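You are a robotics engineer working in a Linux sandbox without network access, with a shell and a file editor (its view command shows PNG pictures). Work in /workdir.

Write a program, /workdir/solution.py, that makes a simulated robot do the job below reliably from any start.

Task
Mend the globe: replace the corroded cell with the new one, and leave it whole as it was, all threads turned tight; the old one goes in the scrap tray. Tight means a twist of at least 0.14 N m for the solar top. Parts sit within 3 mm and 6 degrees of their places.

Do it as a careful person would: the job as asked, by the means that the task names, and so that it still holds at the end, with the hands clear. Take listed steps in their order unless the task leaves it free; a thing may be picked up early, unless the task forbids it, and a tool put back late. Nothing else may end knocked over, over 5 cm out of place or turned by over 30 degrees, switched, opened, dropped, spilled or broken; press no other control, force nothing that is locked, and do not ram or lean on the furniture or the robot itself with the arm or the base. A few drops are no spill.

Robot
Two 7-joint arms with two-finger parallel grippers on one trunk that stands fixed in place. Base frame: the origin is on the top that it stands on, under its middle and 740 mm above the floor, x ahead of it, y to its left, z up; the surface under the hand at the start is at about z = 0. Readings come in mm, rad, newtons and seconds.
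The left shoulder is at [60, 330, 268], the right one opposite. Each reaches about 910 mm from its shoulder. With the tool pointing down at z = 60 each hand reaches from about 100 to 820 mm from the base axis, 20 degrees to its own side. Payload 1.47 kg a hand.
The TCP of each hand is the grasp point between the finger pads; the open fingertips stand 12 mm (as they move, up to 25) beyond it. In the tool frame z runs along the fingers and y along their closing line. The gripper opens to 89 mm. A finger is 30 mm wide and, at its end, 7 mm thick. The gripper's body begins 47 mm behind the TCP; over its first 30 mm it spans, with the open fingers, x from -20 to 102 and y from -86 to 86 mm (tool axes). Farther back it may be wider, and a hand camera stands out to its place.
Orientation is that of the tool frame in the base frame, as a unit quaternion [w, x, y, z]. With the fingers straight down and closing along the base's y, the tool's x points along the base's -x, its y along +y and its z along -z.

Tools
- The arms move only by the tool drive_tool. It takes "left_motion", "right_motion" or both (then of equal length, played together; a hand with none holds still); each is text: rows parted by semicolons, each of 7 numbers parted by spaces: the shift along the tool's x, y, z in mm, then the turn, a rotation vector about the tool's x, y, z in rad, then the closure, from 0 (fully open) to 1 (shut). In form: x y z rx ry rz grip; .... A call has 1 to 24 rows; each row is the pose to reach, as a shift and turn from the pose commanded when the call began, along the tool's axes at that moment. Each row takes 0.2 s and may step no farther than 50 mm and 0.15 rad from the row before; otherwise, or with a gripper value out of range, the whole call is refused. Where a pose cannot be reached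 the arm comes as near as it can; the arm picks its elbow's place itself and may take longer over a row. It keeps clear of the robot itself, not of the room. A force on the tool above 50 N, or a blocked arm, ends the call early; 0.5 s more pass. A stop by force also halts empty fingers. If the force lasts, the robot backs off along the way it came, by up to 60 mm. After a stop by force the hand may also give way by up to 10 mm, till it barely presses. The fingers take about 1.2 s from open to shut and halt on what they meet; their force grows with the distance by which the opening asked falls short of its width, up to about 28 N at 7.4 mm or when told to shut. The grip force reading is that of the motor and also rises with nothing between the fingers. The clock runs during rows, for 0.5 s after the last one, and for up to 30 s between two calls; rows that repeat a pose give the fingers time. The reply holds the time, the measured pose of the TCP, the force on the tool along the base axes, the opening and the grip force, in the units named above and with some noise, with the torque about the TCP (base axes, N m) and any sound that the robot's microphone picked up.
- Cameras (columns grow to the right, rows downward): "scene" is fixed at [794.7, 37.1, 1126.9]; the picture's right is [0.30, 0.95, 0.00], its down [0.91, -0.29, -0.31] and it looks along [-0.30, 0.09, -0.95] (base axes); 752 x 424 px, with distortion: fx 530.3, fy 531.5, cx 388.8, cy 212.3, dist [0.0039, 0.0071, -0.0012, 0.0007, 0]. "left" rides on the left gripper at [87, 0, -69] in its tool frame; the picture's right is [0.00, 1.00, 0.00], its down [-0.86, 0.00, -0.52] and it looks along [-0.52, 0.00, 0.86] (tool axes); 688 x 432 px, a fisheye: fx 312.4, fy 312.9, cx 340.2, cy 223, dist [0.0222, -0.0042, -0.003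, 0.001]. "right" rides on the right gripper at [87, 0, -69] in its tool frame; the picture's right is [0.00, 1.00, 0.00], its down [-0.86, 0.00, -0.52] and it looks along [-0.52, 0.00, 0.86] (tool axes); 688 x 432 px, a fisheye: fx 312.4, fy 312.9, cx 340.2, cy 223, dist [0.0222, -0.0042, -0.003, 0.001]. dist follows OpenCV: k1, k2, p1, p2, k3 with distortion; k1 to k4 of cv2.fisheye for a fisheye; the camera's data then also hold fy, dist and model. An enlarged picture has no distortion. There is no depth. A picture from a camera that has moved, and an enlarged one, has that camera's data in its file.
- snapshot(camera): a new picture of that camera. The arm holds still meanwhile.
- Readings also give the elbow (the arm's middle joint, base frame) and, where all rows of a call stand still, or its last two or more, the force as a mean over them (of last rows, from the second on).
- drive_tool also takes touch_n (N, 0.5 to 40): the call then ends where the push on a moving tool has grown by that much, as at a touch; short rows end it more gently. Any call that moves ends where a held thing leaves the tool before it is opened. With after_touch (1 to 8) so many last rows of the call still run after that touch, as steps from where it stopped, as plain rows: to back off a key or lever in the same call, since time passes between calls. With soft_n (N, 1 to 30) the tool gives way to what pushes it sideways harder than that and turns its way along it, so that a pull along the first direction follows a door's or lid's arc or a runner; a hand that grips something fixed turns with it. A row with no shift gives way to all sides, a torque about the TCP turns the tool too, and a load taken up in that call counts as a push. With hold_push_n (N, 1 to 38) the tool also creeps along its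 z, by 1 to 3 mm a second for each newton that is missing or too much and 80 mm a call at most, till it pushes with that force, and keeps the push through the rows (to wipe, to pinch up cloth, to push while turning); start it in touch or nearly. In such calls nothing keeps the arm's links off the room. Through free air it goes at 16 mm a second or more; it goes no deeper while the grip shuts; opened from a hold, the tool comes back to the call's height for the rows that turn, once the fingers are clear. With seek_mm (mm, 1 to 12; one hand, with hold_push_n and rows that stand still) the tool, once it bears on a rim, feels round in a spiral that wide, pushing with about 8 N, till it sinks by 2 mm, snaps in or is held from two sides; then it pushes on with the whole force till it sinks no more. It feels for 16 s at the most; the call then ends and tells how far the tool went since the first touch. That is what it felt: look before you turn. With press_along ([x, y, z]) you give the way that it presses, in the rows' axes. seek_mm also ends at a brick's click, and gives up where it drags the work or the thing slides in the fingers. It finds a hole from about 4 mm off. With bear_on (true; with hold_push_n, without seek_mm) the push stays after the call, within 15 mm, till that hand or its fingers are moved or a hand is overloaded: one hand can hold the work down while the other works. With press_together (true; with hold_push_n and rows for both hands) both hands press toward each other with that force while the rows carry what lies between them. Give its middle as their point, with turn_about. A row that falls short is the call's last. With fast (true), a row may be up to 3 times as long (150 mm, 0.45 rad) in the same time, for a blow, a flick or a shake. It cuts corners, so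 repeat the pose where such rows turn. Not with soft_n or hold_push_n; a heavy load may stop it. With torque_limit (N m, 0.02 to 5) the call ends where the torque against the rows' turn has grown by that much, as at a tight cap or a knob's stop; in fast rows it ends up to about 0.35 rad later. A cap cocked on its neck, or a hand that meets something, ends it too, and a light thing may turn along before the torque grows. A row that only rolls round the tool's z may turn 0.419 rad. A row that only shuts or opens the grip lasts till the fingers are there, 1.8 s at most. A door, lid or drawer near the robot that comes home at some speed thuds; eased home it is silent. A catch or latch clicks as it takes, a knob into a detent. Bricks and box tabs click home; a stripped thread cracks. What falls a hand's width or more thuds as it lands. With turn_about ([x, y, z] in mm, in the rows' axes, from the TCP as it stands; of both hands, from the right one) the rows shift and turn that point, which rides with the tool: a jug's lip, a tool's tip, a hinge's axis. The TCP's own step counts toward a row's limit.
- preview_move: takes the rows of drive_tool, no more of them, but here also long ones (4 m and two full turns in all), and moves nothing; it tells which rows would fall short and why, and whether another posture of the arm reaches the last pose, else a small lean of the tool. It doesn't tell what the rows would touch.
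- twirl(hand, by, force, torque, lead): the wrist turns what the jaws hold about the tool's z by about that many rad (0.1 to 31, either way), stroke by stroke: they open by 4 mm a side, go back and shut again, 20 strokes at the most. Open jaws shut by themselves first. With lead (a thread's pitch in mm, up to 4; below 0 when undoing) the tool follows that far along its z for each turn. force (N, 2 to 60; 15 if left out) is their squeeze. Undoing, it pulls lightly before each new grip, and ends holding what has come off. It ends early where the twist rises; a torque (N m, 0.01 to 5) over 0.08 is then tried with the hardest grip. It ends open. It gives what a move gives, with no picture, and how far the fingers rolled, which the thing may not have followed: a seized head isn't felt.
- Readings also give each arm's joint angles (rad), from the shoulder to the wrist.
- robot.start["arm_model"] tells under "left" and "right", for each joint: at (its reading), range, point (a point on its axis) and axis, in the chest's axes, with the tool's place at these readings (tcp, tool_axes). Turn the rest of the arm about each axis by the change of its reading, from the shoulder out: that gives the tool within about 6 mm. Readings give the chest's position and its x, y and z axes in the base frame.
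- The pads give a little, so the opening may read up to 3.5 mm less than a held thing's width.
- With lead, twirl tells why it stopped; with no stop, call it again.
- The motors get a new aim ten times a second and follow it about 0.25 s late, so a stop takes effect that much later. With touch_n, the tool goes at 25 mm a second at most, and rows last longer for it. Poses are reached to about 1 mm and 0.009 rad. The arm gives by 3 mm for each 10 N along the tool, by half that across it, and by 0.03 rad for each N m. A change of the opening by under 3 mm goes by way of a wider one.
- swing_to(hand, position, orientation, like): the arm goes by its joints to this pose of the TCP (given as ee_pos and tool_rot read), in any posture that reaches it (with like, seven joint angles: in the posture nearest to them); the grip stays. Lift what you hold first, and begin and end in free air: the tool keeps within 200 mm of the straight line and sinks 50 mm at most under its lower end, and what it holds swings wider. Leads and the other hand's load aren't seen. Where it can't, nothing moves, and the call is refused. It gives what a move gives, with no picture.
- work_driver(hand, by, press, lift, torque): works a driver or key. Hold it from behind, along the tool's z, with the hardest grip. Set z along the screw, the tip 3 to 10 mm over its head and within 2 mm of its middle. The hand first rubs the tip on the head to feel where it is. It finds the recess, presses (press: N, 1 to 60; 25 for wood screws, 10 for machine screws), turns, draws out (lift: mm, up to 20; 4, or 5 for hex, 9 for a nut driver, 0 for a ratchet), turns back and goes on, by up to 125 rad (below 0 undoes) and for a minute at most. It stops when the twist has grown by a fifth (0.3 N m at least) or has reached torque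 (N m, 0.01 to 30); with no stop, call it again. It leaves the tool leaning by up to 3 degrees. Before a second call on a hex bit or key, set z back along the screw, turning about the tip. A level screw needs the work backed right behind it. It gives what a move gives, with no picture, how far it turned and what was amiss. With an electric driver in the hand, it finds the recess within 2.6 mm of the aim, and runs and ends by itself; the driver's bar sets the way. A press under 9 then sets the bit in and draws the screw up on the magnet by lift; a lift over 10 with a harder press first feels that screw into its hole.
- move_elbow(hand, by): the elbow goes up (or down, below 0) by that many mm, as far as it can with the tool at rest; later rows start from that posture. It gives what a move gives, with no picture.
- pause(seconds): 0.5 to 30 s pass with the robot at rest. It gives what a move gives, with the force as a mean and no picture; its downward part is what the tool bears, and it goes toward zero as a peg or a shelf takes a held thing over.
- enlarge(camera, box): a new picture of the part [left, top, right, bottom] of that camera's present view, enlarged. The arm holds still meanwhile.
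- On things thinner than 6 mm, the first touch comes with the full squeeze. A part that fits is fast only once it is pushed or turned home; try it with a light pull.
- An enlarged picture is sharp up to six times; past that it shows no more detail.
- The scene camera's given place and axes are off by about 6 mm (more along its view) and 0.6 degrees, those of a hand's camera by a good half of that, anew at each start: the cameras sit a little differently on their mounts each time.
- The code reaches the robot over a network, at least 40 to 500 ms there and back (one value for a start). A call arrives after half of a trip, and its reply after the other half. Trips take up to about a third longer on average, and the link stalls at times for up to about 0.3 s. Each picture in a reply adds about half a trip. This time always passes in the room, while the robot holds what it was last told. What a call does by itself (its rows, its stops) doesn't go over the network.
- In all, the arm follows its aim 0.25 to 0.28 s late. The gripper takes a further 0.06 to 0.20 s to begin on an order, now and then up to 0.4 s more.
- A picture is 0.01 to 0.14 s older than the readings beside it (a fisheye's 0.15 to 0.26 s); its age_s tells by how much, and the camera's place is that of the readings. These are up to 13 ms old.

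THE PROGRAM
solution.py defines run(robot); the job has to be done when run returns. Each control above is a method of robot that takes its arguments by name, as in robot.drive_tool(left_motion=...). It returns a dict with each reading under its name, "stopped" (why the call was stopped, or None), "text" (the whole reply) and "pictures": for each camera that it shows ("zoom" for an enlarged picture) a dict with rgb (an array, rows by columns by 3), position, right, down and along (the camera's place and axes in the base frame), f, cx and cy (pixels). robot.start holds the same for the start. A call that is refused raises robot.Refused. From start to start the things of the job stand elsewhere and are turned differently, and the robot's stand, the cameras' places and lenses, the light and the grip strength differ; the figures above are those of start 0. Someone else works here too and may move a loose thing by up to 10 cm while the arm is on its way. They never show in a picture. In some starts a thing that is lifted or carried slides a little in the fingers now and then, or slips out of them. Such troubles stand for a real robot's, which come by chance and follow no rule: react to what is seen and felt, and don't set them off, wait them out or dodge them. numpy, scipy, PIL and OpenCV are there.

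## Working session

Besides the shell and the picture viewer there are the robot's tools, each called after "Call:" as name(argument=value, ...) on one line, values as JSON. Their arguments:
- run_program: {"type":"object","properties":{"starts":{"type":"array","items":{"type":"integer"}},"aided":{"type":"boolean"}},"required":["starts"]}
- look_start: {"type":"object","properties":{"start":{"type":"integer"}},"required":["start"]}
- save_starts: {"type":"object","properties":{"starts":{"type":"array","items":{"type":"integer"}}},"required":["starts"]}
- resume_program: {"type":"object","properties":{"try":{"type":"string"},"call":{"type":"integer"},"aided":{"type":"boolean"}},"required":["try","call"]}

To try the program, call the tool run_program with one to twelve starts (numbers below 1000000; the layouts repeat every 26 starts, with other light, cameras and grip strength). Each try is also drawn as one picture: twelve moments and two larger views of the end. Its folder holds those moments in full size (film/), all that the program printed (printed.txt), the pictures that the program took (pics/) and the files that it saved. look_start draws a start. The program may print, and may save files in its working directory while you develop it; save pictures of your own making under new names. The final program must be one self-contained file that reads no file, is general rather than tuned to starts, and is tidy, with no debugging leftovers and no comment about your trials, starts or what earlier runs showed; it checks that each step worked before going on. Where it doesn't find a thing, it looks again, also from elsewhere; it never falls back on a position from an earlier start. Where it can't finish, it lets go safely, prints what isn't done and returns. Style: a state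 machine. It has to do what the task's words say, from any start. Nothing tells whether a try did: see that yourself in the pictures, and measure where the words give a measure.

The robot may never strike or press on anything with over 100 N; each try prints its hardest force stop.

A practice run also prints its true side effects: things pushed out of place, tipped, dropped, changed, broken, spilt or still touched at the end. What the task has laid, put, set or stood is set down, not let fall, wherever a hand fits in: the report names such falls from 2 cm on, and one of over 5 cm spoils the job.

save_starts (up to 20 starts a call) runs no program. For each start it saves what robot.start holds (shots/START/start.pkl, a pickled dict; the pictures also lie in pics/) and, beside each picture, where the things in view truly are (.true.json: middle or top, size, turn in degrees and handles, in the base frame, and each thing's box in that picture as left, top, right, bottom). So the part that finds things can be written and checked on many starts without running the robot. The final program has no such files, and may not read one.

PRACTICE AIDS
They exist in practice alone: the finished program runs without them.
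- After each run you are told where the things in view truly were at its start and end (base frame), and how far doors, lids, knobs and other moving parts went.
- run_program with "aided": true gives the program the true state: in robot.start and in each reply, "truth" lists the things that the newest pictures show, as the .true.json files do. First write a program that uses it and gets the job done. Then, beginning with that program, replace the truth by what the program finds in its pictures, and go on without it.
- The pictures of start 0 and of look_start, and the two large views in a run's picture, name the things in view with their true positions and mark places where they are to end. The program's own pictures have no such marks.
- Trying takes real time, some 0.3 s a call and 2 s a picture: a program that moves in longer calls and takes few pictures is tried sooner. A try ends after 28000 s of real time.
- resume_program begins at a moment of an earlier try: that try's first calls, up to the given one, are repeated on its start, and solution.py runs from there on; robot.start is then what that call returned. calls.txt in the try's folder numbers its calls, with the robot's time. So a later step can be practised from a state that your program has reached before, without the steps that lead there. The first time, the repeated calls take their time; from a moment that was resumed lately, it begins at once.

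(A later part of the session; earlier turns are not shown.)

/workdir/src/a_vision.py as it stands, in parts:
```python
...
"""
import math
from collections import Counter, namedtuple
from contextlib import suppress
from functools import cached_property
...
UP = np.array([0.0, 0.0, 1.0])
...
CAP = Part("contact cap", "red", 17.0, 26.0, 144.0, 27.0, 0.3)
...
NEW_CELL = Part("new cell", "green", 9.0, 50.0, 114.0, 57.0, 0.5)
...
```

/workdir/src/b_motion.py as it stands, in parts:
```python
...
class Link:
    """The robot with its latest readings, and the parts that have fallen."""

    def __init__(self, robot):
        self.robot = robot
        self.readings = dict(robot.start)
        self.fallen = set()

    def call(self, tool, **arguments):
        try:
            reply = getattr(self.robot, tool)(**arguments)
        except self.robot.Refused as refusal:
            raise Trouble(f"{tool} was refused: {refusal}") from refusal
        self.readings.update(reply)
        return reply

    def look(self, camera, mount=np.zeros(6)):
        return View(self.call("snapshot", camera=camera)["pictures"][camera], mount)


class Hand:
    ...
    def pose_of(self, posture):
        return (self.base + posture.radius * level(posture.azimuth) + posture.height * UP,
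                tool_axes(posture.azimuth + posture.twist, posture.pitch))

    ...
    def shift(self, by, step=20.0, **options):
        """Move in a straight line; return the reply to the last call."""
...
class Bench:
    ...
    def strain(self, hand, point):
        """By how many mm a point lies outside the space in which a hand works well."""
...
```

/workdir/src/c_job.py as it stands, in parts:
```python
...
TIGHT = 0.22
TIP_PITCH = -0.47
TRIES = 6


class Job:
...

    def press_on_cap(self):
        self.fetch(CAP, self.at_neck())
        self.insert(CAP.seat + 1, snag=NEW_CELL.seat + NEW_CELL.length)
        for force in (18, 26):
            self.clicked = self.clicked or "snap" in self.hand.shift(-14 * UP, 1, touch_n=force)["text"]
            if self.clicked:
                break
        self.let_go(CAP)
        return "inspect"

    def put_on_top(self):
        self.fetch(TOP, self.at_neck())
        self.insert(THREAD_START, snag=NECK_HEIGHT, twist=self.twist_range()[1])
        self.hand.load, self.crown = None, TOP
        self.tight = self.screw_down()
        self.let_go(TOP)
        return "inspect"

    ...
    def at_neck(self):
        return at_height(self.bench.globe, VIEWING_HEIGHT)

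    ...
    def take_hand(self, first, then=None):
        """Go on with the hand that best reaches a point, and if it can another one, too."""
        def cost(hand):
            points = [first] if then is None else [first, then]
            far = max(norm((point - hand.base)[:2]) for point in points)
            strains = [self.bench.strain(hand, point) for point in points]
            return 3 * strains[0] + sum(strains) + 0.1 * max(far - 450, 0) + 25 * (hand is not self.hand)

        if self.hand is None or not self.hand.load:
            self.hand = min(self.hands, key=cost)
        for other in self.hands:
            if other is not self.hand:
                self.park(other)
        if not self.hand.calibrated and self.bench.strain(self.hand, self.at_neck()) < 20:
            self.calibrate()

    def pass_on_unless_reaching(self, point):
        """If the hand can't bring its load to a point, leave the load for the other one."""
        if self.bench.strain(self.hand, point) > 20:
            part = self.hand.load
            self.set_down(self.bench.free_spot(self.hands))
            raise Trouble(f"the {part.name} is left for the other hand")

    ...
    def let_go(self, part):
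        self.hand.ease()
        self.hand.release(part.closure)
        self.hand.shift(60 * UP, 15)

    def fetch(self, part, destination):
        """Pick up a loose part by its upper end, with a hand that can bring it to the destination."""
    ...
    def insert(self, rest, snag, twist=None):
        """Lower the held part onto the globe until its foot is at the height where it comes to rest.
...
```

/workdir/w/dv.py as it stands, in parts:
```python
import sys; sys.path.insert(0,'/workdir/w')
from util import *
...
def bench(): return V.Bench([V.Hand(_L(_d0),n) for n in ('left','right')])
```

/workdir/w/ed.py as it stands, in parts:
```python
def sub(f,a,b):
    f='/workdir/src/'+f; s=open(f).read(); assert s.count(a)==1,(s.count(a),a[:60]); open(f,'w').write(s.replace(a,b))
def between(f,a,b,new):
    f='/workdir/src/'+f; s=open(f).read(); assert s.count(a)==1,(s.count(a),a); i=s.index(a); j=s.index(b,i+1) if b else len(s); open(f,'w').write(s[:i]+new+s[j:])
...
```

```bash
cd /workdir && sed -n 400,710p src/c_job.py; cat src/z_dev.py; cat w/build.sh w/s.sh w/ed.py
```

```text
        return sighting

    def view_globe(self, twist=None):
        """Look down at the globe's neck, past whatever the hand holds."""
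        hand, bench = self.hand, self.bench
        if twist is None:
            twist = bench.best_twist(hand, at_height(bench.globe, 165), 89, "globe")
        for _ in range(3):
            before = bench.globe
            goal = hand.posture_at(self.at_neck() - 30 * level(hand.posture_at(before, 0).azimuth + twist), twist)
            if norm((hand.position - before)[:2]) < 40 and hand.position[2] > 210:
                hand.move(goal)
            else:
                self.travel(goal)
            view = hand.look()
            self.locate_globe(view)
            if norm(bench.globe - before) < 12:
                return view
        raise Astray("the globe does not stay in its place")

    def view_tray(self):
        """Look down at the scrap tray, and return the middle of its floor."""
        bench = self.bench
        for _ in range(3):
            before = at_height(bench.boxes[TRAY], TRAY.floor)
            self.travel(self.vantage(before + 170 * UP, bench.best_twist(self.hand, before + 60 * UP, 45)))
            pose = find_box(bench, TRAY, [self.hand.look()])
            if pose is None:
                break
            bench.boxes[TRAY] = pose
            if norm(pose[:2] - before[:2]) < 20:
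                return at_height(pose, TRAY.floor)
        raise Astray("the scrap tray is not where it was")

    def calibrate(self):
        """Find how the hand's camera sits on its mount, from views of the globe from all sides."""
        hand, bench = self.hand, self.bench
        sightings = []
        for share, height, ahead, aside in ((0.5, 320, -20, 0), (0.95, 250, -25, 35), (0.7, 245, 0, -45),
                                            (0.3, 245, -45, 0), (0.05, 250, -25, 0)):
            twist = np.interp(share, (0, 1), self.twist_range())
            axes = hand.pose_of(hand.posture_at(bench.globe, twist))[1]
            goal = self.vantage(at_height(bench.globe, height) + axes @ [ahead, aside, 0], twist)
            if bench.room(hand, [goal], 89) > 20 and bench.strain(hand, hand.pose_of(goal)[0]) < 20:
                self.travel(goal)
                with suppress(Astray):
                    sightings.append(self.locate_globe(hand.look()))
        if len(sightings) < 3:
            raise Astray("the globe does not show from near by")
        hand.mount = fit_mount(sightings, bench.globe)
        hand.calibrated = True
        bench.views += [view for view, _ in sightings]

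    def note_part(self, part, views, rejected=()):
        """Remember where most of these views show a loose part, or that none does."""
        places = [place for view in views for place, _ in spot_part(self.bench, part, view)
                  if all(norm((place - wrong)[:2]) > 40 for wrong in rejected)]
        self.bench.parts.pop(part, None)
        if places:
            place = max(places, key=lambda one: sum(norm(one - other) < 40 for other in places) - norm(one) / 1000)
            self.bench.parts[part] = Lie(at_height(place, part.length / 2), UP)

    def in_tray(self, place):
        along, across = np.abs(in_frame(place, self.bench.boxes[TRAY]))
        return along < TRAY.length / 2 and across < TRAY.width / 2

    def examine(self, part, place):
        """Look at a loose part from two sides until it is seen at rest; return how it lies, or None."""
        hand, bench = self.hand, self.bench
        hand.release(0)
        for _ in range(5):
            grasp = at_height(place, part.hold)
            twist = bench.best_twist(hand, grasp, 89 * (1 - part.closure), part)
            sightings = []
            for rise, turn in ((115, -math.copysign(0.8, twist)), (55, 0)):
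                goal = self.vantage(at_height(place, part.hold + rise), twist + turn)
                if sightings:
                    hand.move(goal._replace(height=hand.position[2]))
                    hand.move(goal)
                else:
                    self.travel(goal)
                view = hand.look()
                before = place
                found = [one for one in spot_part(bench, part, view) if norm(one[0] - before) < 160]
                if not found:
                    return None
                place, outline = min(found, key=lambda one: norm(one[0] - before))
                bench.parts[part] = Lie(at_height(place, part.length / 2), UP)
                if norm((place - before)[:2]) > 20:
                    break
                sightings.append((view, outline))
            else:
                lie = fit_lie(part, sightings, place, 1.8 if hand.calibrated else 4.5)
                if lie:
                    bench.parts[part] = lie if part is OLD_CELL else self.tell_ends(part, lie, view)
                    return bench.parts[part]
        return None

    def tell_ends(self, part, lie, view):
        """The lie of a part with its axis made to point to its upper end; one that has not fallen is upright."""
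        hand = self.hand
        if not lie.axis[2]:
            self.link.fallen.add(part)
            options = []
            for axis in (lie.axis, -lie.axis):
                point = lie.middle + (part.length / 2 + 20) * axis + (part.radius + 45) * UP
                goal = self.vantage(point, wrap(bearing(axis) - bearing(point - hand.base)))
                if abs(goal.twist) < TWIST_LIMIT:
                    options.append((min(self.bench.room(hand, [goal], 89, part), 20) - abs(goal.twist), goal, axis))
            _, goal, axis = max(options)
            self.travel(goal)
            lie, view = lie._replace(axis=axis), hand.look()
        return lie._replace(axis=-lie.axis) if part in self.link.fallen and shows_underside(part, view, lie) else lie

    def find(self, part, destination):
        """Look for a loose part, first where it was last seen; end with a hand over it."""
        bench, rejected = self.bench, []
        further = self.further_views()
        while True:
            if part in bench.parts:
                place = bench.parts[part].middle
                self.take_hand(at_height(place, part.hold + 55), destination)
                lie = self.examine(part, place)
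                if lie:
                    return lie
                rejected.append(place)
            views = next(further, None)
            if views is None:
                raise Trouble(f"the {part.name} is nowhere to be seen")
            self.note_part(part, views or [self.hand.look(), self.link.look("scene")], rejected)

    # ------------------------------------------------------------------------ handling parts

    def close_on(self, part, point, pitch=0.0):
        """Go straight down to a point and grip the part there."""
        hand = self.hand
        hand.release(part.closure)
        hand.settle(at_height(point, hand.position[2]), pitch=pitch)
        if hand.lower(hand.position[2] - point[2] - 1, 6, step=5):
            if hand.position[2] > point[2] + 8:
                raise Trouble(f"the hand met something on its way down to the {part.name}")
            point = at_height(point, hand.position[2] + 2)
        hand.settle(point, pitch=pitch)
        hand.grip(1)
        if not hand.holds(part):
            raise Trouble(f"the fingers missed the {part.name}")

    def lift(self, part, hang=None):
        """Lift the part in the fingers. It hangs this far below the TCP, if it is not held in the usual way."""
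        self.hand.load, self.hand.hang = part, hang or part.hold
        self.crown = None if self.crown is part else self.crown
        self.bench.parts.pop(part, None)
        self.hand.shift(55 * UP, 8)

    def let_go(self, part):
        self.hand.ease()
        self.hand.release(part.closure)
        self.hand.shift(60 * UP, 15)

    def fetch(self, part, destination):
        """Pick up a loose part by its upper end, with a hand that can bring it to the destination."""
        for _ in range(4):
            lie = self.find(part, destination)
            if lie.axis[2] > 0:
                self.close_on(part, lie.middle + (part.hold - part.length / 2) * UP)
                self.lift(part)
            elif part is OLD_CELL:
                self.pick_up_fallen(part, lie, [0.0])
            else:
                tipped = self.pick_up_fallen(part, lie, [0.0, TIP_PITCH])
                self.set_aside(TIP_PITCH + math.pi / 2 if tipped else 0.0)
                continue
            return self.pass_on_unless_reaching(destination)
        raise Trouble(f"the {part.name} can't be stood upright")

    def pick_up_fallen(self, part, lie, pitches):
        """Pick up a part that is not upright, and tell whether with the hand tipped back.

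        Tipped back from the part's upper end, the hand can give it a quarter turn and still clear the table.
        """
        hand = self.hand
        high, wide = (part.length / 2, part.radius) if lie.axis[2] else (part.radius, part.length / 2)
        rise, ahead = max(0, 31 - high), max(0, 27 - wide)
        options = []
        for heading, pitch in product(COMPASS[::6] if lie.axis[2] else (lie.axis, -lie.axis), pitches):
            point = lie.middle + rise * UP + (ahead * heading if pitch else -2 * UP)
            grasp = hand.posture_at(point, wrap(bearing(heading) - bearing(point - hand.base)), pitch)
            way = [grasp._replace(height=point[2] + up) for up in (0, 40, 80)]
            room = min(self.bench.room(hand, way, 89 * (1 - part.closure), part), reach(way[-1]) - grasp.radius)
            if abs(grasp.twist) < TWIST_LIMIT and (not pitch or heading @ lie.axis > -0.5):
                options.append((min(room, 15) + 12 * bool(pitch) - abs(abs(grasp.twist) - 1.2), grasp))
        grasp = max(options)[1]
        self.travel(grasp._replace(height=grasp.height + 60))
        self.close_on(part, hand.pose_of(grasp)[0], grasp.pitch)
        self.lift(part, wide + ahead if grasp.pitch else high + rise)
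        return bool(grasp.pitch)

    def set_down(self, place, pitch=0.0):
        """Set the held part on a place, by touch."""
        hand, part = self.hand, self.hand.load
        point = place + hand.hang * UP
        twists = TWISTS if hand.hang == part.hold and not pitch else SIDEWAYS
        twist = self.bench.best_twist(hand, point, 89 * (1 - part.closure), pitch=pitch, twists=twists)
        self.travel(hand.posture_at(point + 40 * UP, twist, pitch))
        if not hand.lower(75, 3):
            raise Trouble(f"there is nothing to set the {part.name} on")
        self.let_go(part)
        self.bench.parts[part] = Lie(place + part.length / 2 * UP, UP)

    def set_aside(self, pitch=0.0):
        self.set_down(self.bench.free_spot([self.hand], pitch), pitch)

    def take_from_globe(self, part, twist=None):
        hand, globe = self.hand, self.bench.globe
        hand.settle(at_height(globe, 222), twist)
        self.close_on(part, at_height(globe, part.seat + part.hold))

    def insert(self, rest, snag, twist=None):
        """Lower the held part onto the globe until its foot is at the height where it comes to rest.

        If it is held up at the height of a rim on which it can snag, feel round for the way in.
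        """
        hand, part = self.hand, self.hand.load
        foot = fit_held(hand, part, self.view_globe(twist))
        point = at_height(self.bench.globe, rest) - foot
        hand.settle(point + 55 * UP)
        hand.settle(point + 45 * UP)
        if not hand.lower(54, 3, step=2.5):
            raise Trouble(f"the {part.name} met nothing on the globe")
        if hand.position[2] + foot[2] > (rest + snag) / 2:
            hand.drive([np.zeros(6)] * 4, hold_push_n=6, seek_mm=4)
            hand.ease()
            hand.lower(max(hand.position[2] - point[2], 0) + 5, 3, step=2)
        if hand.position[2] + foot[2] > rest + 10:
            raise Trouble(f"the {part.name} does not go into its place")

    # ------------------------------------------------------------------------ the thread

    def twist_range(self):
        """The widest range of twist in which the hand turns freely on the solar top."""
        hand, runs = self.hand, [[]]
        grasp = at_height(self.bench.globe, TOP.seat + TOP.hold)
        for twist in TWISTS:
            if self.bench.room(hand, [hand.posture_at(grasp, twist)], 89, "globe") > 12:
                runs[-1].append(twist)
            else:
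                runs.append([])
        widest = max(runs, key=len)
        if len(widest) < 12:
            raise Trouble("there is no room to turn the solar top")
        return widest[0], widest[-1]

    def regrip_top(self, twist):
        hand = self.hand
        hand.ease()
        height = hand.position[2]
        hand.release(0.05)
        while abs(hand.posture.twist - twist) > 0.05:
            hand.roll(np.clip(hand.posture.twist - twist, -2.8, 2.8), 0.4)
        self.locate_globe(hand.look())
        hand.settle(at_height(self.bench.globe, height))
        hand.grip(1)
        if not hand.holds(TOP):
            raise Trouble("the fingers missed the solar top")

    def comes_free(self, part):
        """Pull lightly on the part in the fingers, and lift it if it follows."""
        hand = self.hand
        hand.ease()
        for _ in range(6):
            hand.shift(1.5 * UP)
            if hand.force()[2] < -3.5:
                return False
        self.lift(part)
        return True

    def screw_down(self):
        """Turn the top in the fingers home; tell whether it is tight at the end of its thread.

        Once it resists, it is turned in small steps, with a push that keeps the globe from turning along.
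        """
        hand = self.hand
        low, high = self.twist_range()
        turn, small_steps, hard_steps = 0.0, 0, 0
        while turn < 22:
            if hand.posture.twist < low + (0.1 if small_steps else 0.8):
                self.regrip_top(high)
            before = hand.posture.twist
            if small_steps:
                hand.roll(0.06, 0.02, hold_push_n=9)
                torque = hand.torque()
                small_steps = 4 if torque > 0.09 else small_steps - 1
                hard_steps += torque > 0.17
                if torque > TIGHT or hard_steps > 5:
                    return turn > FREE_TURN
            else:
                angle = min(before - low - 0.5, 2.8)
                step, limit = (0.28, 0.15) if turn + angle < FREE_TURN else (0.12, 0.08)
                if hand.roll(angle, step, hold_push_n=5, torque_limit=limit) or hand.torque() > 0.08:
                    small_steps = 4
            turn += max(before - hand.posture.twist, 0.05)
        return False


def run(robot):
    Job(robot).run()


# ======================= development footer
import pickle as _pk, time as _tm, traceback as _tb
np.set_printoptions(precision=2, suppress=True, linewidth=200)
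_LOG = open('log.txt', 'w', buffering=1); _print = print; _T = {}; _J = []
def log(*a): _print(*a, file=_LOG)
def print(*a): _print(*a); log('PRINT', *a)
def _tr(n):
    t = _T.get(n); return None if t is None else np.array(t.get('centre', t.get('top')), float)
_call = Link.call
def _c(self, tool, **a):
    r = _call(self, tool, **a)
    for t in r.get('truth') or []: _T[t['name']] = t
    x = [l for l in r['text'].split('\n') if not l.startswith(('left_', 'right_', 'time', 'chest', 'left joints', 'right joints', 'head pan')) and 'as much as was asked' not in l and l and l != 'taken' and 'an f, cx' not in l]
    if x or tool not in ('drive_tool', 'snapshot', 'pause'): log('    >', r.get('time'), tool, str(x)[:260])
    if tool == 'snapshot':
        c = a['camera']; h = [h for h in _J[0].hands if h.name == c]
        with open('looks.pkl', 'ab') as f: _pk.dump(dict(cam=c, time=self.readings['time'], pic={k: v for k, v in r['pictures'][c].items() if k != 'rgb'}, truth=r.get('truth'), T=_T, mount=h[0].mount if h else np.zeros(6), load=h[0].load.name if h and h[0].load else None, who=[f.name for f in _tb.extract_stack() if f.filename == _tb.extract_stack()[-1].filename and f.name[0] != '_'], now={k: v for k, v in self.readings.items() if k not in ('pictures', 'truth', 'arm_model')}), f)
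    return r
Link.call = _c
def _st(h): return f"t={h.link.readings['time']} {h.name[0]} p={h.position.round(1)} b={h.posture.twist:.2f} F={h.reading('force')} Mz={h.reading('torque')[2]} w={h.reading('grip_width')} ez={h.reading('elbow')[2]:.0f}"
def _wrapm(cls, n, post=None):
    f = getattr(cls, n)
    def _g(self, *a, **k):
        r = f(self, *a, **k); h = self if cls is Hand else self.hand
        log(f'[{n}]', *[x.name if hasattr(x, 'name') else x for x in a], '->', r, _st(h) if h else '', post(self, a, r) if post else ''); return r
    setattr(cls, n, _g)
def _err(n, p):
    t = _tr(n); return '' if t is None or p is None else f'ERR {n} {np.array(p) - t[:len(p)]}'
_wrapm(Job, 'survey', lambda s, a, r: f"{_err('globe lantern', s.bench.globe[:2])} leaf={s.bench.leaflet} boxes={ {b.name: p for b, p in s.bench.boxes.items()} } parts={ {b.name: p.middle for b, p in s.bench.parts.items()} }")
_wrapm(Job, 'inspect', lambda s, a, r: f"{_err('globe lantern', s.bench.globe[:2])} g={s.bench.globe[:2]} crown={s.crown and s.crown.name}")
_wrapm(Job, 'calibrate', lambda s, a, r: f"mount={s.hand.mount[:3]} {np.degrees(s.hand.mount[3:])}")
_wrapm(Job, 'examine', lambda s, a, r: f"{_err(a[0].name, r and r.middle)} {r and (r.middle, r.axis)} tilt={_T.get(a[0].name, {}).get('tilt')}")
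for _n in ('close_on', 'insert', 'set_down', 'regrip_top', 'comes_free', 'screw_down', 'recover', 'view_tray', 'pick_up_fallen'): _wrapm(Job, _n)
for _n in ('lower', 'torque', 'roll'): _wrapm(Hand, _n)
_fh = fit_held
def fit_held(hand, part, view):
    r = _fh(hand, part, view); t = _tr(part.name)
    log('   held', part.name, hand.axes.T @ r, '' if t is None else f"true {hand.axes.T @ (t - part.length / 2 * UP - hand.position)} tilt {_T[part.name]['tilt']}"); return r
_fg = fit_globe
def fit_globe(*a):
    r = _fg(*a)
    if r[1] > 1: log('   globe misfit', r[0], round(r[1], 2), np.isfinite(r[2][1]).sum())
    return r
def run(robot):
    job = Job(robot); _J.append(job)
    for t in robot.start.get('truth') or []: _T[t['name']] = t
    try: job.run()
    except Exception: log(_tb.format_exc()); raise
    log('END', job.link.readings['time'], 'cpu', _tm.process_time())
cd /workdir; if [ "$1" = final ]; then cat src/a_vision.py src/b_motion.py src/c_job.py > solution.py; else cat src/a_vision.py src/b_motion.py src/c_job.py src/z_dev.py $2 > solution.py; fi; python -m py_compile solution.py && wc -l solution.py
# short log view
cd /workdir; grep -v -e '^\[lower\]' -e '^\[torque\]' -e '^\[roll\]' -e regrip_top -e move_elbow -e "pause \[\]" -e 'torque grew' $1/log.txt | sed 's/ ez=[0-9]*//; s/Mz=[-0-9.]* //; s/array//g; s/Lie(.*) t=/t=/' | cut -c1-${2:-200}
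def sub(f,a,b):
    f='/workdir/src/'+f; s=open(f).read(); assert s.count(a)==1,(s.count(a),a[:60]); open(f,'w').write(s.replace(a,b))
def between(f,a,b,new):
    f='/workdir/src/'+f; s=open(f).read(); assert s.count(a)==1,(s.count(a),a); i=s.index(a); j=s.index(b,i+1) if b else len(s); open(f,'w').write(s[:i]+new+s[j:])
A,B,C,D='a_vision.py','b_motion.py','c_job.py','z_dev.py'
```

```bash
cd /workdir && ls runs | tail -12; sh w/s.sh runs/021_start27 220
```

```text
018_start10
018_start35
019_start10
020_start10
021_start27
021_start28
021_start30
021_start31
021_start40
021_start47
021_start49
021_start6
[survey] -> inspect  ERR globe lantern [18.14  9.72] leaf=[402.   471.2    1.01] boxes={'scrap tray': ([149.06, -61.11,   1.11]), 'cell board': ([466.77, 234.43,   0.56])} parts={'new cell': ([355.33, 210.22,  25.  ])}
[calibrate] -> None t=43.2 r p=[210.   75.4 246.2] b=0.88 F=[-0.3 -0.6  0.1] w=88.5 mount=[2.43 3.05 1.2 ] [ 0.3  -0.18 -0.06]
[inspect] -> take_off_top t=48.6 r p=[242.9  72.6 249.1] b=0.12 F=[ 0.3 -0.2 -0.4] w=88.5 ERR globe lantern [-0.05 -0.91] g=[255.95  99.09] crown=solar top
[close_on] solar top [255.95  99.09 162.  ] -> None t=67.2 r p=[256.2  99.9 162.8] b=-2.20 F=[ 2.2  2.1 -0.1] w=57.7 
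[comes_free] solar top -> True t=133.9 r p=[256.   98.5 230.7] b=2.20 F=[-0.1 -0.6 -1.1] w=57.8 
[set_down] [420. -20.   0.] 0.0 -> None t=148.9 r p=[420.3 -19.8  89.5] b=0.98 F=[ 0.5 -0.2 -0.5] w=88.8 
[calibrate] -> None t=183.2 l p=[279.1 107.5 249.7] b=-1.97 F=[-0.7  0.  -0.5] w=88.8 mount=[-2.48  0.9  -6.54] [ 0.1  -0.15 -0.15]
[inspect] -> pull_off_cap t=187.5 l p=[264.4 130.6 250.4] b=-0.98 F=[-0.6  0.6 -0.4] w=88.8 ERR globe lantern [ 0.27 -0.58] g=[256.27  99.42] crown=contact cap
[close_on] contact cap [256.27  99.42 171.  ] -> None t=204.3 l p=[256.3  99.5 171. ] b=-0.99 F=[-1.3  0.9  1.3] w=33.7 
    > 207.0 drive_tool ['heard: pop']
[set_down] [540.  80.   0.] 0.0 -> None t=224.9 l p=[539.8  80.3  87.5] b=-0.00 F=[ 0.5 -0.7  0.2] w=62.6 
[inspect] -> scrap_old_cell t=230.8 l p=[237.7 121.5 249.9] b=0.00 F=[ 0.2  0.8 -0.9] w=62.6 ERR globe lantern [0.49 0.01] g=[256.49 100.01] crown=corroded cell
[close_on] corroded cell [256.36  99.84 171.  ] -> None t=249.0 l p=[256.1  99.2 171.2] b=0.01 F=[ 0.3  0.6 -0.3] w=17.9 
[set_down] [450.  70.   0.] -> None t=265.5 l p=[450.4  70.6 117. ] b=-1.22 F=[ 0.4 -0.2  0.1] w=44.7 
PRINT scrap_old_cell: the corroded cell is left for the other hand
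[recover] -> None t=270.2 l p=[449.7  70.3 176.3] b=-1.22 F=[0.6 1.  0. ] w=71.7 
[inspect] -> scrap_old_cell t=275.6 l p=[237.3 122.2 249.4] b=-0.00 F=[-0.7  0.1  0.2] w=71.7 ERR globe lantern [ 0.35 -0.24] g=[256.35  99.76] crown=None
[examine] corroded cell [450.  70.  25.] -> t=287.0 l p=[447.8  73.5 112.6] b=-1.22 F=[-0.2 -0.4  0.6] w=89.0 ERR corroded cell [-0.68  1.26  0.  ] (([450.32,  71.26,  25.  ]), ([0., 0., 1.])) tilt=0
[close_on] corroded cell [450.32  71.26  57.  ] -> None t=298.8 l p=[450.4  71.   56.8] b=-1.23 F=[-0.4 -0.3 -0.1] w=18.1 
[set_down] [ 400. -120.    0.] -> None t=313.4 l p=[ 399.9 -119.   116.6] b=-0.37 F=[ 0.5 -0.5  0. ] w=44.9 
PRINT scrap_old_cell: the corroded cell is left for the other hand
[recover] -> None t=318.5 l p=[ 400.1 -118.5  177.9] b=-0.37 F=[ 0.1 -0.2  0.2] w=71.7 
[inspect] -> scrap_old_cell t=323.9 l p=[236.1 122.2 249.3] b=-0.00 F=[ 0.3  0.6 -0.6] w=71.7 ERR globe lantern [ 0.46 -0.26] g=[256.46  99.74] crown=None
[examine] corroded cell [ 400. -120.   25.] -> t=341.8 r p=[ 397.7 -120.6  112.7] b=0.98 F=[-0.3  0.2  0.3] w=88.8 ERR corroded cell [-0.5 -1.2  0. ] (([ 399.5, -121.2,   25. ]), ([0., 0., 1.])) tilt=0
[close_on] corroded cell [ 399.5 -121.2   57. ] -> None t=352.0 r p=[ 399.5 -121.    56.9] b=0.98 F=[-0.3 -0.1 -1. ] w=18.2 
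[view_tray] -> [142.67 -64.22   4.  ] t=360.2 r p=[149.  -61.3 174.1] b=0.61 F=[ 1.1 -0.5 -0.5] w=17.8 
[set_down] [142.67 -64.22   4.  ] -> None t=371.4 r p=[142.8 -64.  121.8] b=0.61 F=[ 0.5 -0.6  0.6] w=44.5 
[inspect] -> put_in_new_cell t=384.9 l p=[236.9 123.  249.7] b=-0.00 F=[0.1 0.2 0.7] w=71.7 ERR globe lantern [ 0.45 -0.12] g=[256.45  99.88] crown=None
[examine] new cell [355.33 210.22  25.  ] -> t=396.3 l p=[353.9 216.5 112.2] b=0.98 F=[-0.2  0.5  0.1] w=88.9 ERR new cell [-1.59 -0.02  0.  ] (([356.41, 214.98,  25.  ]), ([0., 0., 1.])) tilt=0
[close_on] new cell [356.41 214.98  57.  ] -> None t=404.6 l p=[356.3 213.8  57.2] b=0.97 F=[-0.3  0.3 -0.6] w=17.4 
   held new cell [-0.19 -0.   63.33] true [ 1.74 -0.23 60.71] tilt 0
    > 440.4 drive_tool ['the left tool went since the first touch: [-0.8, 0.6, -1.3]']
[insert] 114.0 -> None t=443.7 l p=[254.8 100.8 173.9] b=0.86 F=[-0.1 -0.8 -0.2] w=17.4 
[inspect] -> press_on_cap t=451.1 l p=[225.5 101.2 249.6] b=0.85 F=[-0.4  0.3  0.1] w=44.8 ERR globe lantern [0.37 0.06] g=[256.37 100.06] crown=new cell
[examine] contact cap [540.  80.  13.] -> t=463.6 l p=[539.8  80.6  82.2] b=0.73 F=[ 0.1 -0.2  0.6] w=88.7 ERR contact cap [-1.33 -0.49  0.  ] (([538.67,  79.51,  13.  ]), ([0., 0., 1.])) tilt=0
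[close_on] contact cap [538.67  79.51  27.  ] -> None t=478.3 l p=[538.7  79.5  27.1] b=0.73 F=[-0.7  1.1  0. ] w=33.4 
   held contact cap [-0.02  0.   27.21] true [ 0.8   0.36 26.6 ] tilt 0
    > 504.0 drive_tool ['the left tool went since the first touch: [-1.9, 0.6, -18.2]', 'heard: snap', 'stopped in row 4 (left hand): it sank and bears again, or is held from two sides; the commanded pose is now the meas
[insert] 145.0 -> None t=507.3 l p=[255.3 100.1 170.7] b=0.72 F=[-2.2  0.7  0.9] w=33.0 
    > 513.1 drive_tool ['heard: pop']
    > 517.1 drive_tool ['heard: snap']
[inspect] -> pull_off_cap t=521.0 l p=[227.8 106.9 250.1] b=0.61 F=[-0.6  0.  -0.2] w=61.7 ERR globe lantern [-0.41 -0.4 ] g=[256.59  99.6 ] crown=contact cap
    > 534.8 drive_tool ['heard: pop']
[close_on] contact cap [256.59  99.6  171.  ] -> None t=534.8 l p=[256.5  99.8 171.3] b=0.61 F=[-0.2 -0.2  0.3] w=33.2 
[set_down] [540.  80.   0.] 0.0 -> None t=554.4 l p=[539.8  79.4  85.9] b=0.13 F=[-0.6 -1.2  0.1] w=62.3 
[inspect] -> press_on_cap t=560.4 l p=[234.9 120.6 250.5] b=0.12 F=[0.1 0.2 0.4] w=62.3 ERR globe lantern [-0.52 -0.23] g=[256.48  99.77] crown=new cell
[examine] contact cap [540.  80.  13.] -> t=572.7 l p=[539.5  81.   83. ] b=-0.01 F=[ 0.2 -0.3 -0.3] w=88.4 ERR contact cap [-0.96  0.43  0.  ] (([538.04,  80.43,  13.  ]), ([0., 0., 1.])) tilt=0
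[close_on] contact cap [538.04  80.43  27.  ] -> None t=584.0 l p=[537.9  80.3  27. ] b=-0.01 F=[ 0.5  0.  -0.4] w=33.5 
   held contact cap [-0.04  0.   27.38] true [ 1.18 -0.46 27.2 ] tilt 0
[insert] 145.0 -> None t=602.7 l p=[255.7 100.3 172.2] b=0.00 F=[-0.4  0.9  0.4] w=33.5 
    > 609.2 drive_tool ['heard: snap']
[inspect] -> put_on_top t=616.6 l p=[236.7 122.4 249.9] b=0.00 F=[ 0.5  0.5 -0.4] w=61.8 ERR globe lantern [-0.29 -0.38] g=[256.71  99.62] crown=contact cap
[examine] solar top [420. -20.  22.] -> t=628.6 l p=[417.1 -17.   83. ] b=-0.01 F=[ 0.7  0.7 -0.3] w=88.6 ERR solar top [-0.04  1.09  0.  ] (([419.96, -17.91,  22.  ]), ([0., 0., 1.])) tilt=0
[close_on] solar top [419.96 -17.91  28.  ] -> None t=643.7 l p=[420.5 -18.   28.1] b=-0.01 F=[-0.4  0.5  2.7] w=57.4 
   held solar top [ 0. -0. 28.] true [ 1.05 -0.11 28.6 ] tilt 0
    > 684.1 drive_tool ['the left tool went since the first touch: [-0.3, 1.9, -0.3]']
[insert] 138.5 -> None t=687.4 l p=[256.1 100.8 166.3] b=2.20 F=[ 1.  -2.8 -0.7] w=57.4 
[screw_down] -> True t=764.1 l p=[256.7 100.8 161.6] b=0.69 F=[-1.9  3.   7.5] w=57.5 
[inspect] -> finish t=771.7 l p=[227.6 112.1 249.3] b=0.49 F=[0.7 0.  0. ] w=88.9 ERR globe lantern [-0.36 -0.07] g=[256.64 100.93] crown=solar top
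PRINT The globe is mended: new cell in, cap clicked home, top tight, old cell in the tray.
END 777.9 cpu 41.259238586
```

```bash
cd /workdir && sh w/s.sh runs/021_start30 220
```

```text
[survey] -> inspect  ERR globe lantern [ 8.49 -1.82] leaf=[458.   416.6    0.69] boxes={'scrap tray': ([152.  , -78.7 ,   0.94]), 'cell board': ([469.12, 207.01,   0.61])} parts={'new cell': ([444.75, 317.45,  25.  ])}
[calibrate] -> None t=54.2 r p=[342.1  87.2 250.2] b=-1.98 F=[-0.8  0.3  0.6] w=88.6 mount=[-1.32  0.07 -0.77] [-0.09 -0.05 -0.14]
[inspect] -> take_off_top t=59.7 r p=[335.5  40.9 250.3] b=0.00 F=[-0.6 -1.1  0.8] w=88.6 ERR globe lantern [0.56 0.65] g=[354.56  65.65] crown=solar top
[close_on] solar top [354.56  65.65 162.  ] -> None t=75.1 r p=[353.9  65.7 162.3] b=-2.20 F=[-3.1 -1.7  2.6] w=57.3 
[comes_free] solar top -> True t=137.0 r p=[357.   64.8 230. ] b=2.20 F=[0.3 0.2 0. ] w=57.0 
[set_down] [ 330. -190.    0.] 0.0 -> None t=149.5 r p=[ 327.9 -189.3  100.5] b=2.07 F=[-0.1 -0.5  0.1] w=88.8 
[inspect] -> pull_off_cap t=154.5 r p=[382.5  50.2 248.4] b=1.71 F=[ 0.3 -0.3  0.7] w=88.8 ERR globe lantern [-0.16  1.15] g=[355.84  65.15] crown=contact cap
[close_on] contact cap [355.84  65.15 171.  ] -> None t=166.4 r p=[356.   64.6 171.3] b=1.70 F=[-1.2 -3.   0.4] w=33.4 
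[set_down] [520. -30.   0.] 0.0 -> None t=185.2 r p=[521.3 -29.9  86.9] b=1.23 F=[ 0.6 -0.3  0.4] w=62.4 
[inspect] -> scrap_old_cell t=190.1 r p=[363.9  37.5 251.3] b=0.97 F=[-0.2  0.2 -0.5] w=62.4 ERR globe lantern [-0.14  0.48] g=[355.86  65.48] crown=corroded cell
[close_on] corroded cell [355.83  65.32 171.  ] -> None t=205.2 r p=[356.1  65.2 171.3] b=0.86 F=[0.3 1.2 0. ] w=17.4 
[view_tray] -> [147.85 -63.37   4.  ] t=214.0 r p=[152.6 -79.8 172.2] b=0.50 F=[ 0.2  0.4 -0.1] w=17.4 
[set_down] [147.85 -63.37   4.  ] -> None t=224.8 r p=[148.1 -61.8 120.7] b=0.49 F=[-0.1  1.5 -0.1] w=44.7 
[inspect] -> put_in_new_cell t=231.4 r p=[347.6  36.9 250.4] b=0.37 F=[ 0.  -0.2  0. ] w=44.7 ERR globe lantern [-0.3   0.19] g=[355.7   65.19] crown=None
[calibrate] -> None t=264.9 l p=[385.4  80.4 249.9] b=-1.99 F=[ 0.4 -0.6 -0.2] w=88.9 mount=[ 2.48 -4.28  1.21] [-0.24 -0.59 -0.38]
[examine] new cell [444.75 317.45  25.  ] -> t=279.5 l p=[438.3 325.2 112.1] b=-0.97 F=[0.9 0.5 0.4] w=88.9 ERR new cell [-0.52  1.15  0.  ] (([440.48, 324.15,  25.  ]), ([0., 0., 1.])) tilt=0
[close_on] new cell [440.48 324.15  57.  ] -> None t=290.5 l p=[440.6 324.8  56.7] b=-0.97 F=[-0.1 -0.2 -0.3] w=17.6 
   held new cell [-0.09 -0.   70.32] true [ 1.98  0.38 68.6 ] tilt 1
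[insert] 114.0 -> None t=307.5 l p=[355.   64.1 191.9] b=-0.12 F=[-0.1  0.6 -1.1] w=17.5 
[inspect] -> press_on_cap t=314.5 l p=[333.4  85.1 249.4] b=-0.00 F=[ 0.1 -0.2 -0.4] w=44.6 ERR globe lantern [0.1 0.7] g=[356.1  64.7] crown=new cell
[examine] contact cap [520. -30.  13.] -> t=326.0 l p=[522.8 -27.9  81.8] b=-0.00 F=[-0.5  0.4 -0.3] w=88.9 ERR contact cap [-0.18  0.72  0.  ] (([520.82, -28.28,  13.  ]), ([0., 0., 1.])) tilt=0
[close_on] contact cap [520.82 -28.28  27.  ] -> None t=339.9 l p=[520.7 -27.8  26.3] b=-0.00 F=[ 1.2  0.4 -0.4] w=33.3 
   held contact cap [ 0.15 -0.   26.37] true [ 1.78  0.13 26.41] tilt 0
    > 366.4 drive_tool ['the left tool went since the first touch: [-0.5, 1.8, 0.4]', 'stopped in row 4 (left hand): it sank and bears again, or is held from two sides; the commanded pose is now the measured one']
[insert] 145.0 -> None t=369.6 l p=[354.8  66.4 171.8] b=-0.01 F=[-0.6 -1.7  0.5] w=33.3 
    > 372.2 drive_tool ['heard: snap']
[inspect] -> put_on_top t=379.3 l p=[335.1  84.9 249.6] b=0.00 F=[-0.6  0.   0.8] w=62.2 ERR globe lantern [-0.03  0.06] g=[355.97  65.06] crown=contact cap
[examine] solar top [ 330. -190.   22.] -> t=395.9 r p=[ 327.9 -190.    81.8] b=0.85 F=[ 0.6  0.5 -0.4] w=88.8 ERR solar top [-0.48  0.62  0.  ] (([ 328.52, -189.38,   22.  ]), ([0., 0., 1.])) tilt=0
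[close_on] solar top [ 328.52 -189.38   28.  ] -> None t=407.1 r p=[ 327.8 -188.9   28.6] b=0.85 F=[-1.  -0.3  0.4] w=57.3 
   held solar top [-0.  0. 28.] true [-0.34  0.22 38.1 ] tilt 2
    > 430.7 drive_tool ['the right tool went since the first touch: [-2.9, -3.3, -2.9]', 'stopped in row 4 (right hand): it sank and bears again, or is held from two sides; the commanded pose is now the measured one']
PRINT put_on_top: the solar top does not go into its place
[comes_free] solar top -> True t=452.0 r p=[355.6  63.2 241.5] b=2.20 F=[ 0.4  0.6 -0.6] w=56.8 
[set_down] [ 380. -170.    0.] 0.0 -> None t=465.4 r p=[ 379.4 -169.7  100.5] b=1.34 F=[0.2 0.5 1.3] w=88.7 
[recover] -> None t=465.4 r p=[ 379.4 -169.7  100.5] b=1.34 F=[0.2 0.5 1.3] w=88.7 
[inspect] -> put_on_top t=470.2 r p=[365.8  34.6 248.5] b=0.98 F=[-0.2 -0.9 -0.2] w=88.7 ERR globe lantern [0.47 0.93] g=[355.47  64.93] crown=contact cap
[examine] solar top [ 380. -170.   22.] -> t=481.9 r p=[ 382.3 -169.2   82.6] b=0.85 F=[ 0.   0.2 -0.1] w=88.7 ERR solar top [-0.33  0.67  0.  ] (([ 378.67, -170.33,   22.  ]), ([0., 0., 1.])) tilt=0
[close_on] solar top [ 378.67 -170.33   28.  ] -> None t=489.9 r p=[ 379.5 -171.    28.1] b=0.85 F=[-0.3  0.6  0. ] w=57.5 
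   held solar top [ 0.14  0.   39.77] true [ 0.36  0.37 39.8 ] tilt 1
    > 527.7 drive_tool ['the right tool went since the first touch: [0.2, 0.6, 0.0]']
[insert] 138.5 -> None t=530.8 r p=[355.8  65.4 178.8] b=2.20 F=[-0.6  1.1  0.6] w=56.7 
[screw_down] -> True t=606.6 r p=[355.7  66.1 174.1] b=0.58 F=[-4.  -4.9  9.1] w=57.4 
[inspect] -> finish t=613.9 r p=[351.4  37.8 249.4] b=0.49 F=[ 0.3 -0.4 -0.6] w=89.0 ERR globe lantern [-0.    0.86] g=[356.    66.86] crown=solar top
PRINT The globe is mended: new cell in, cap clicked home, top tight, old cell in the tray.
END 619.7 cpu 36.782197855
```

```bash
cd /workdir && grep -n -A22 'held contact cap \[-0.02' runs/021_start27/log.txt | cut -c1-330; awk '$0 ~ / (50[0-9]|51[0-9]|53[0-9])\.[0-9]/' runs/021_start27/calls.txt | cut -c1-260 | head -50
```

```text
69:   held contact cap [-0.02  0.   27.21] true [ 0.8   0.36 26.6 ] tilt 0
70-[lower] 54 3 -> True t=496.3 l p=[257.   99.9 189.3] b=0.73 F=[ 0.6  1.  -0.1] Mz=-0.02 w=33.0 ez=544 
71-    > 504.0 drive_tool ['the left tool went since the first touch: [-1.9, 0.6, -18.2]', 'heard: snap', 'stopped in row 4 (left hand): it sank and bears again, or is held from two sides; the commanded pose is now the measured one']
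72-[lower] 5 3 -> True t=507.3 l p=[255.3 100.1 170.7] b=0.72 F=[-2.2  0.7  0.9] Mz=-0.02 w=33.0 ez=544 
73-[insert] 145.0 -> None t=507.3 l p=[255.3 100.1 170.7] b=0.72 F=[-2.2  0.7  0.9] Mz=-0.02 w=33.0 ez=544 
74-    > 513.1 drive_tool ['heard: pop']
75-    > 517.1 drive_tool ['heard: snap']
76-[inspect] -> pull_off_cap t=521.0 l p=[227.8 106.9 250.1] b=0.61 F=[-0.6  0.  -0.2] Mz=0.02 w=61.7 ez=521 ERR globe lantern [-0.41 -0.4 ] g=[256.59  99.6 ] crown=contact cap
77-[lower] 50.599999999999994 6 -> False t=531.9 l p=[256.8  98.9 171.9] b=0.61 F=[0.  0.  1.2] Mz=0.02 w=61.7 ez=546 
78-    > 534.8 drive_tool ['heard: pop']
79-[close_on] contact cap [256.59  99.6  171.  ] -> None t=534.8 l p=[256.5  99.8 171.3] b=0.61 F=[-0.2 -0.2  0.3] Mz=0.02 w=33.2 ez=547 
80-[lower] 75 3 -> True t=549.2 l p=[539.9  79.1  26. ] b=0.13 F=[0.2 0.3 0. ] Mz=-0.01 w=33.2 ez=494 
81-[set_down] [540.  80.   0.] 0.0 -> None t=554.4 l p=[539.8  79.4  85.9] b=0.13 F=[-0.6 -1.2  0.1] Mz=-0.01 w=62.3 ez=516 
82-[inspect] -> press_on_cap t=560.4 l p=[234.9 120.6 250.5] b=0.12 F=[0.1 0.2 0.4] Mz=0.0 w=62.3 ez=517 ERR globe lantern [-0.52 -0.23] g=[256.48  99.77] crown=new cell
83-[examine] contact cap [540.  80.  13.] -> Lie(middle=array([538.04,  80.43,  13.  ]), axis=array([0., 0., 1.])) t=572.7 l p=[539.5  81.   83. ] b=-0.01 F=[ 0.2 -0.3 -0.3] Mz=-0.01 w=88.4 ez=514 ERR contact cap [-0.96  0.43  0.  ] (array([538.04,  80.43,  13.  ]), array([0., 0., 1.])) tilt=0
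84-[lower] 54.0 6 -> False t=581.4 l p=[538.1  79.7  27.8] b=-0.01 F=[-0.1 -0.3  0.2] Mz=0.04 w=62.6 ez=496 
85-[close_on] contact cap [538.04  80.43  27.  ] -> None t=584.0 l p=[537.9  80.3  27. ] b=-0.01 F=[ 0.5  0.  -0.4] Mz=0.01 w=33.5 ez=494 
86-   held contact cap [-0.04  0.   27.38] true [ 1.18 -0.46 27.2 ] tilt 0
87-[lower] 54 3 -> True t=602.7 l p=[255.7 100.3 172.2] b=0.00 F=[-0.4  0.9  0.4] Mz=0.0 w=33.5 ez=549 
88-[insert] 145.0 -> None t=602.7 l p=[255.7 100.3 172.2] b=0.00 F=[-0.4  0.9  0.4] Mz=0.0 w=33.5 ez=549 
89-    > 609.2 drive_tool ['heard: snap']
90-[inspect] -> put_on_top t=616.6 l p=[236.7 122.4 249.9] b=0.00 F=[ 0.5  0.5 -0.4] Mz=0.0 w=61.8 ez=523 ERR globe lantern [-0.29 -0.38] g=[256.71  99.62] crown=contact cap
91-[examine] solar top [420. -20.  22.] -> Lie(middle=array([419.96, -17.91,  22.  ]), axis=array([0., 0., 1.])) t=628.6 l p=[417.1 -17.   83. ] b=-0.01 F=[ 0.7  0.7 -0.3] Mz=-0.02 w=88.6 ez=534 ERR solar top [-0.04  1.09  0.  ] (array([419.96, -17.91,  22.  ]), array([0., 0., 1.])) tilt=0
286 504.0 s drive_tool
287 505.2 s drive_tool
288 506.2 s drive_tool
289 507.3 s drive_tool
290 509.6 s drive_tool
291 513.1 s drive_tool
292 514.3 s drive_tool
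293 515.2 s drive_tool
294 517.1 s drive_tool
295 518.5 s drive_tool
296 519.9 s drive_tool
306 531.9 s drive_tool
307 533.1 s drive_tool
308 534.8 s drive_tool
309 537.4 s drive_tool
310 538.7 s drive_tool
```

```bash
cd /workdir && for r in runs/02[01]_* runs/01[5-9]_*; do echo "$r: $(grep -o 'heard: [a-z ,]*' $r/log.txt | sed 's/heard: //' | tr '\n' ' ')"; done; grep -h 'globe misfit' runs/021_*/log.txt | head -30
```

```text
runs/020_start10: 
runs/021_start27: pop snap pop snap pop snap 
runs/021_start28: pop snap 
runs/021_start30: snap 
runs/021_start31: pop snap 
runs/021_start40: pop snap 
runs/021_start47: pop snap 
runs/021_start49: pop snap 
runs/021_start6: pop snap 
runs/015_start0: pop snap 
runs/015_start16: pop snap 
runs/015_start17: pop thud 
runs/015_start24: pop snap 
runs/015_start6: 
runs/015_start8: 
runs/016_start17: pop snap 
runs/016_start40: pop 
runs/016_start47: pop snap thud, thud 
runs/016_start49: pop snap pop, thud, thud 
runs/016_start6: pop 
runs/016_start8: pop snap 
runs/017_start10: pop 
runs/018_start10: pop thud, thud 
runs/018_start35: pop thud 
runs/019_start10: grep: runs/020_start10/log.txt: No such file or directory
grep: runs/019_start10/log.txt: No such file or directory
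```

```bash
cd /workdir && cat > /tmp/e.py <<'EOF'
import sys; sys.path.insert(0,'/workdir/w')
from ed import *
sub(A,"import math\n","import math\nimport re\n")
sub(B,'''    """The robot with its latest readings, and the parts that have fallen."""''','''    """The robot with its latest readings, the last sound of the cap's catch, and the parts that have fallen."""''')
sub(B,'''        self.fallen = set()

''','''        self.catch = None
        self.fallen = set()

''')
sub(B,'''        self.readings.update(reply)
''','''        self.readings.update(reply)
        for heard in re.findall("heard:.*", reply["text"]):
            self.catch = [self.catch, *re.findall("snap|pop", heard)][-1]
''')
between(C,"    def press_on_cap(self):","    def put_on_top",'''    def press_on_cap(self):
        self.fetch(CAP, self.at_neck())
        self.link.catch = None
        self.insert(CAP.seat + 1, snag=NEW_CELL.seat + NEW_CELL.length)
        for force in (18, 26):
            if self.link.catch != "snap":
                self.hand.shift(-14 * UP, 1, touch_n=force)
        self.let_go(CAP)
        self.clicked = self.link.catch == "snap"
        return "inspect"

''')
sub(C,'''            strains = [self.bench.strain(hand, point) for point in points]
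            return 3 * strains[0] + sum(strains) + 0.1''','''            strains = [self.bench.strain(hand, point) for point in points]
            strains = [strain + 100 * (strain > STRAIN_LIMIT) for strain in strains]
            return 3 * strains[0] + sum(strains) + 0.1''')
sub(C,"self.bench.strain(self.hand, self.at_neck()) < 20","self.bench.strain(self.hand, self.at_neck()) < STRAIN_LIMIT")
sub(C,"if self.bench.strain(self.hand, point) > 20:","if self.bench.strain(self.hand, point) > STRAIN_LIMIT:")
sub(C,"bench.strain(hand, hand.pose_of(goal)[0]) < 20:","bench.strain(hand, hand.pose_of(goal)[0]) < STRAIN_LIMIT:")
sub(C,"TIP_PITCH = -0.47\n","TIP_PITCH = -0.47\nSTRAIN_LIMIT = 20.0\n")
EOF
python /tmp/e.py && cat w/x_tip.py; cat w/t_sur.py; cat w/dv.py; cat w/util.py
```

```text
def run(robot):
    job = Job(robot); _J.append(job)
    for t in robot.start.get('truth') or []: _T[t['name']] = t
    try:
        job.survey(); job.inspect(); job.take_off_top(); job.inspect(); job.pull_off_cap(); job.inspect()
        for part in (NEW_CELL, CAP, TOP):
            for i in range(5):
                try:
                    lie = job.find(part, None)
                    log('TRUE', part.name, _T[part.name]['tilt'], job.hand.reading('joint angles'))
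                    if i < 4: job.tip_over(part, lie)
                except Trouble as e:
                    print(part.name, i, e); job.recover(); break
    except Exception: log(_tb.format_exc()); raise
import sys,time; sys.path.insert(0,'w')
from dv import *
class H:
    def __init__(s,y=0): s.base=np.array([60,y,0.])
for s in range(int(sys.argv[1]),int(sys.argv[2])):
    d,T=load(s); vs=[V.View(d['pictures'][c]) for c in('scene','left','right')]; b=bench()
    b.leaflet=V.find_leaflet(vs); t0=time.time(); g=V.find_globe(b,vs); b.globe=g; t1=time.time()-t0
    e=lambda p,n:None if p is None else (p[:2]-T[n]['c'][:2]).round() if n in T else p.round()
    print(s,e(g,'globe lantern'),e(V.find_box(b,V.TRAY,vs),'scrap tray'),e(V.find_box(b,V.BOARD,vs),'cell board'),*[e(p,'new cell') for v in vs for p,_ in V.spot_part(b,V.NEW_CELL,v)],'| false',[len([1 for v in vs for _ in V.spot_part(b,p,v)]) for p in (V.TOP,V.CAP,V.OLD_CELL)],round(t1,1))
import sys; sys.path.insert(0,'/workdir/w')
from util import *
import types
V=types.ModuleType('V'); exec(''.join(open('/workdir/src/'+f).read() for f in ('a_vision.py','b_motion.py','c_job.py')),V.__dict__)
np.set_printoptions(precision=2,suppress=True,linewidth=200)
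def tc(l,n):
    t=l['T'].get(n); return None if t is None else np.array(t.get('centre',t.get('top')),float)
def crop(v,c,colour,pts=None,half=70,k=3,txt='',gain=1.0):
    x,y=int(c[0])-half,int(c[1])-half
    M=np.float32([[k,0,-x*k+(k-1)/2],[0,k,-y*k+(k-1)/2]])
    im=cv2.warpAffine(np.clip(v.image[:,:,::-1]*gain,0,2)**.7*150,M,(2*half*k,)*2,flags=cv2.INTER_CUBIC).clip(0,255).astype(np.uint8)
    T=lambda p:((np.array(p)-[x,y])*k+(k-1)/2).round().astype(np.int32)
    if colour:
        for o in v.patches(colour): cv2.polylines(im,[T(o)],True,(0,255,255),1)
    if pts is not None: cv2.polylines(im,[cv2.convexHull(T(v.project(pts)))],True,(255,0,255),1)
    cv2.putText(im,txt,(3,14),0,.45,(255,255,0)); return im
def sheet(ims,cols,out='/tmp/m1.png'):
    ims=list(ims)
    while len(ims)%cols: ims.append(ims[0]*0)
    cv2.imwrite(out,np.vstack([np.hstack(ims[i:i+cols]) for i in range(0,len(ims),cols)]))
from scipy.spatial.transform import Rotation
def Rot(l): return Rotation.from_quat(np.roll(l['now'][l['cam']+'_tool_rot'],-1)).as_matrix()
class _L:
    def __init__(s,d): s.readings=d
_d0=load(0)[0]
def bench(): return V.Bench([V.Hand(_L(_d0),n) for n in ('left','right')])
import pickle, json, numpy as np, cv2
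def load(s):
    d=pickle.load(open(f'/workdir/shots/{s}/start.pkl','rb')); T={}
    for ss in (s,s%26,s%26+26):
        for c in ('scene','left','right'):
            try:
                for t in json.load(open(f'/workdir/shots/{ss}/pics/000_{c}.true.json'))['things']:
                    t['c']=np.array(t.get('centre',t.get('top'))); T.setdefault(t['name'],t)
            except FileNotFoundError: pass
    return d,T
def proj(p,P):
    d=np.asarray(P,float)-p['position']; x,y,z=d@p['right'],d@p['down'],d@p['along']
    x,y=x/z,y/z; r2=x*x+y*y; k=p.get('dist')
    if p.get('model')=='radial':
        f=1+k[0]*r2+k[1]*r2**2; x,y=x*f+2*k[2]*x*y+k[3]*(r2+2*x*x),y*f+k[2]*(r2+2*y*y)+2*k[3]*x*y
    elif p.get('model')=='fisheye':
        r=np.sqrt(r2)+1e-9; t=np.arctan(r); f=t*(1+k[0]*t**2+k[1]*t**4+k[2]*t**6+k[3]*t**8)/r; x,y=x*f,y*f
    return np.stack([p['f']*x+p['cx'],p.get('fy',p['f'])*y+p['cy']],-1)
import glob, os
def looks(run):
    L=[]
    with open(run+'/looks.pkl','rb') as f:
        while True:
            try: L.append(pickle.load(f))
            except EOFError: break
    F=[x for x in sorted(glob.glob(run+'/pics/*.png')) if '/000_' not in x]
    out=[]; 
    for l in L:
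        while F:
            f=F.pop(0); j=json.load(open(f[:-3]+'json'))
            if l['cam'] in f.split('/')[-1] and np.allclose(j['position'],l['pic']['position'],atol=.11): break
        l['file']=f; l['pic']['rgb']=cv2.imread(f)[:,:,::-1].copy(); out.append(l)
    return out
```

```bash
cd /workdir && sh w/build.sh dev
```

```text
1506 solution.py
```

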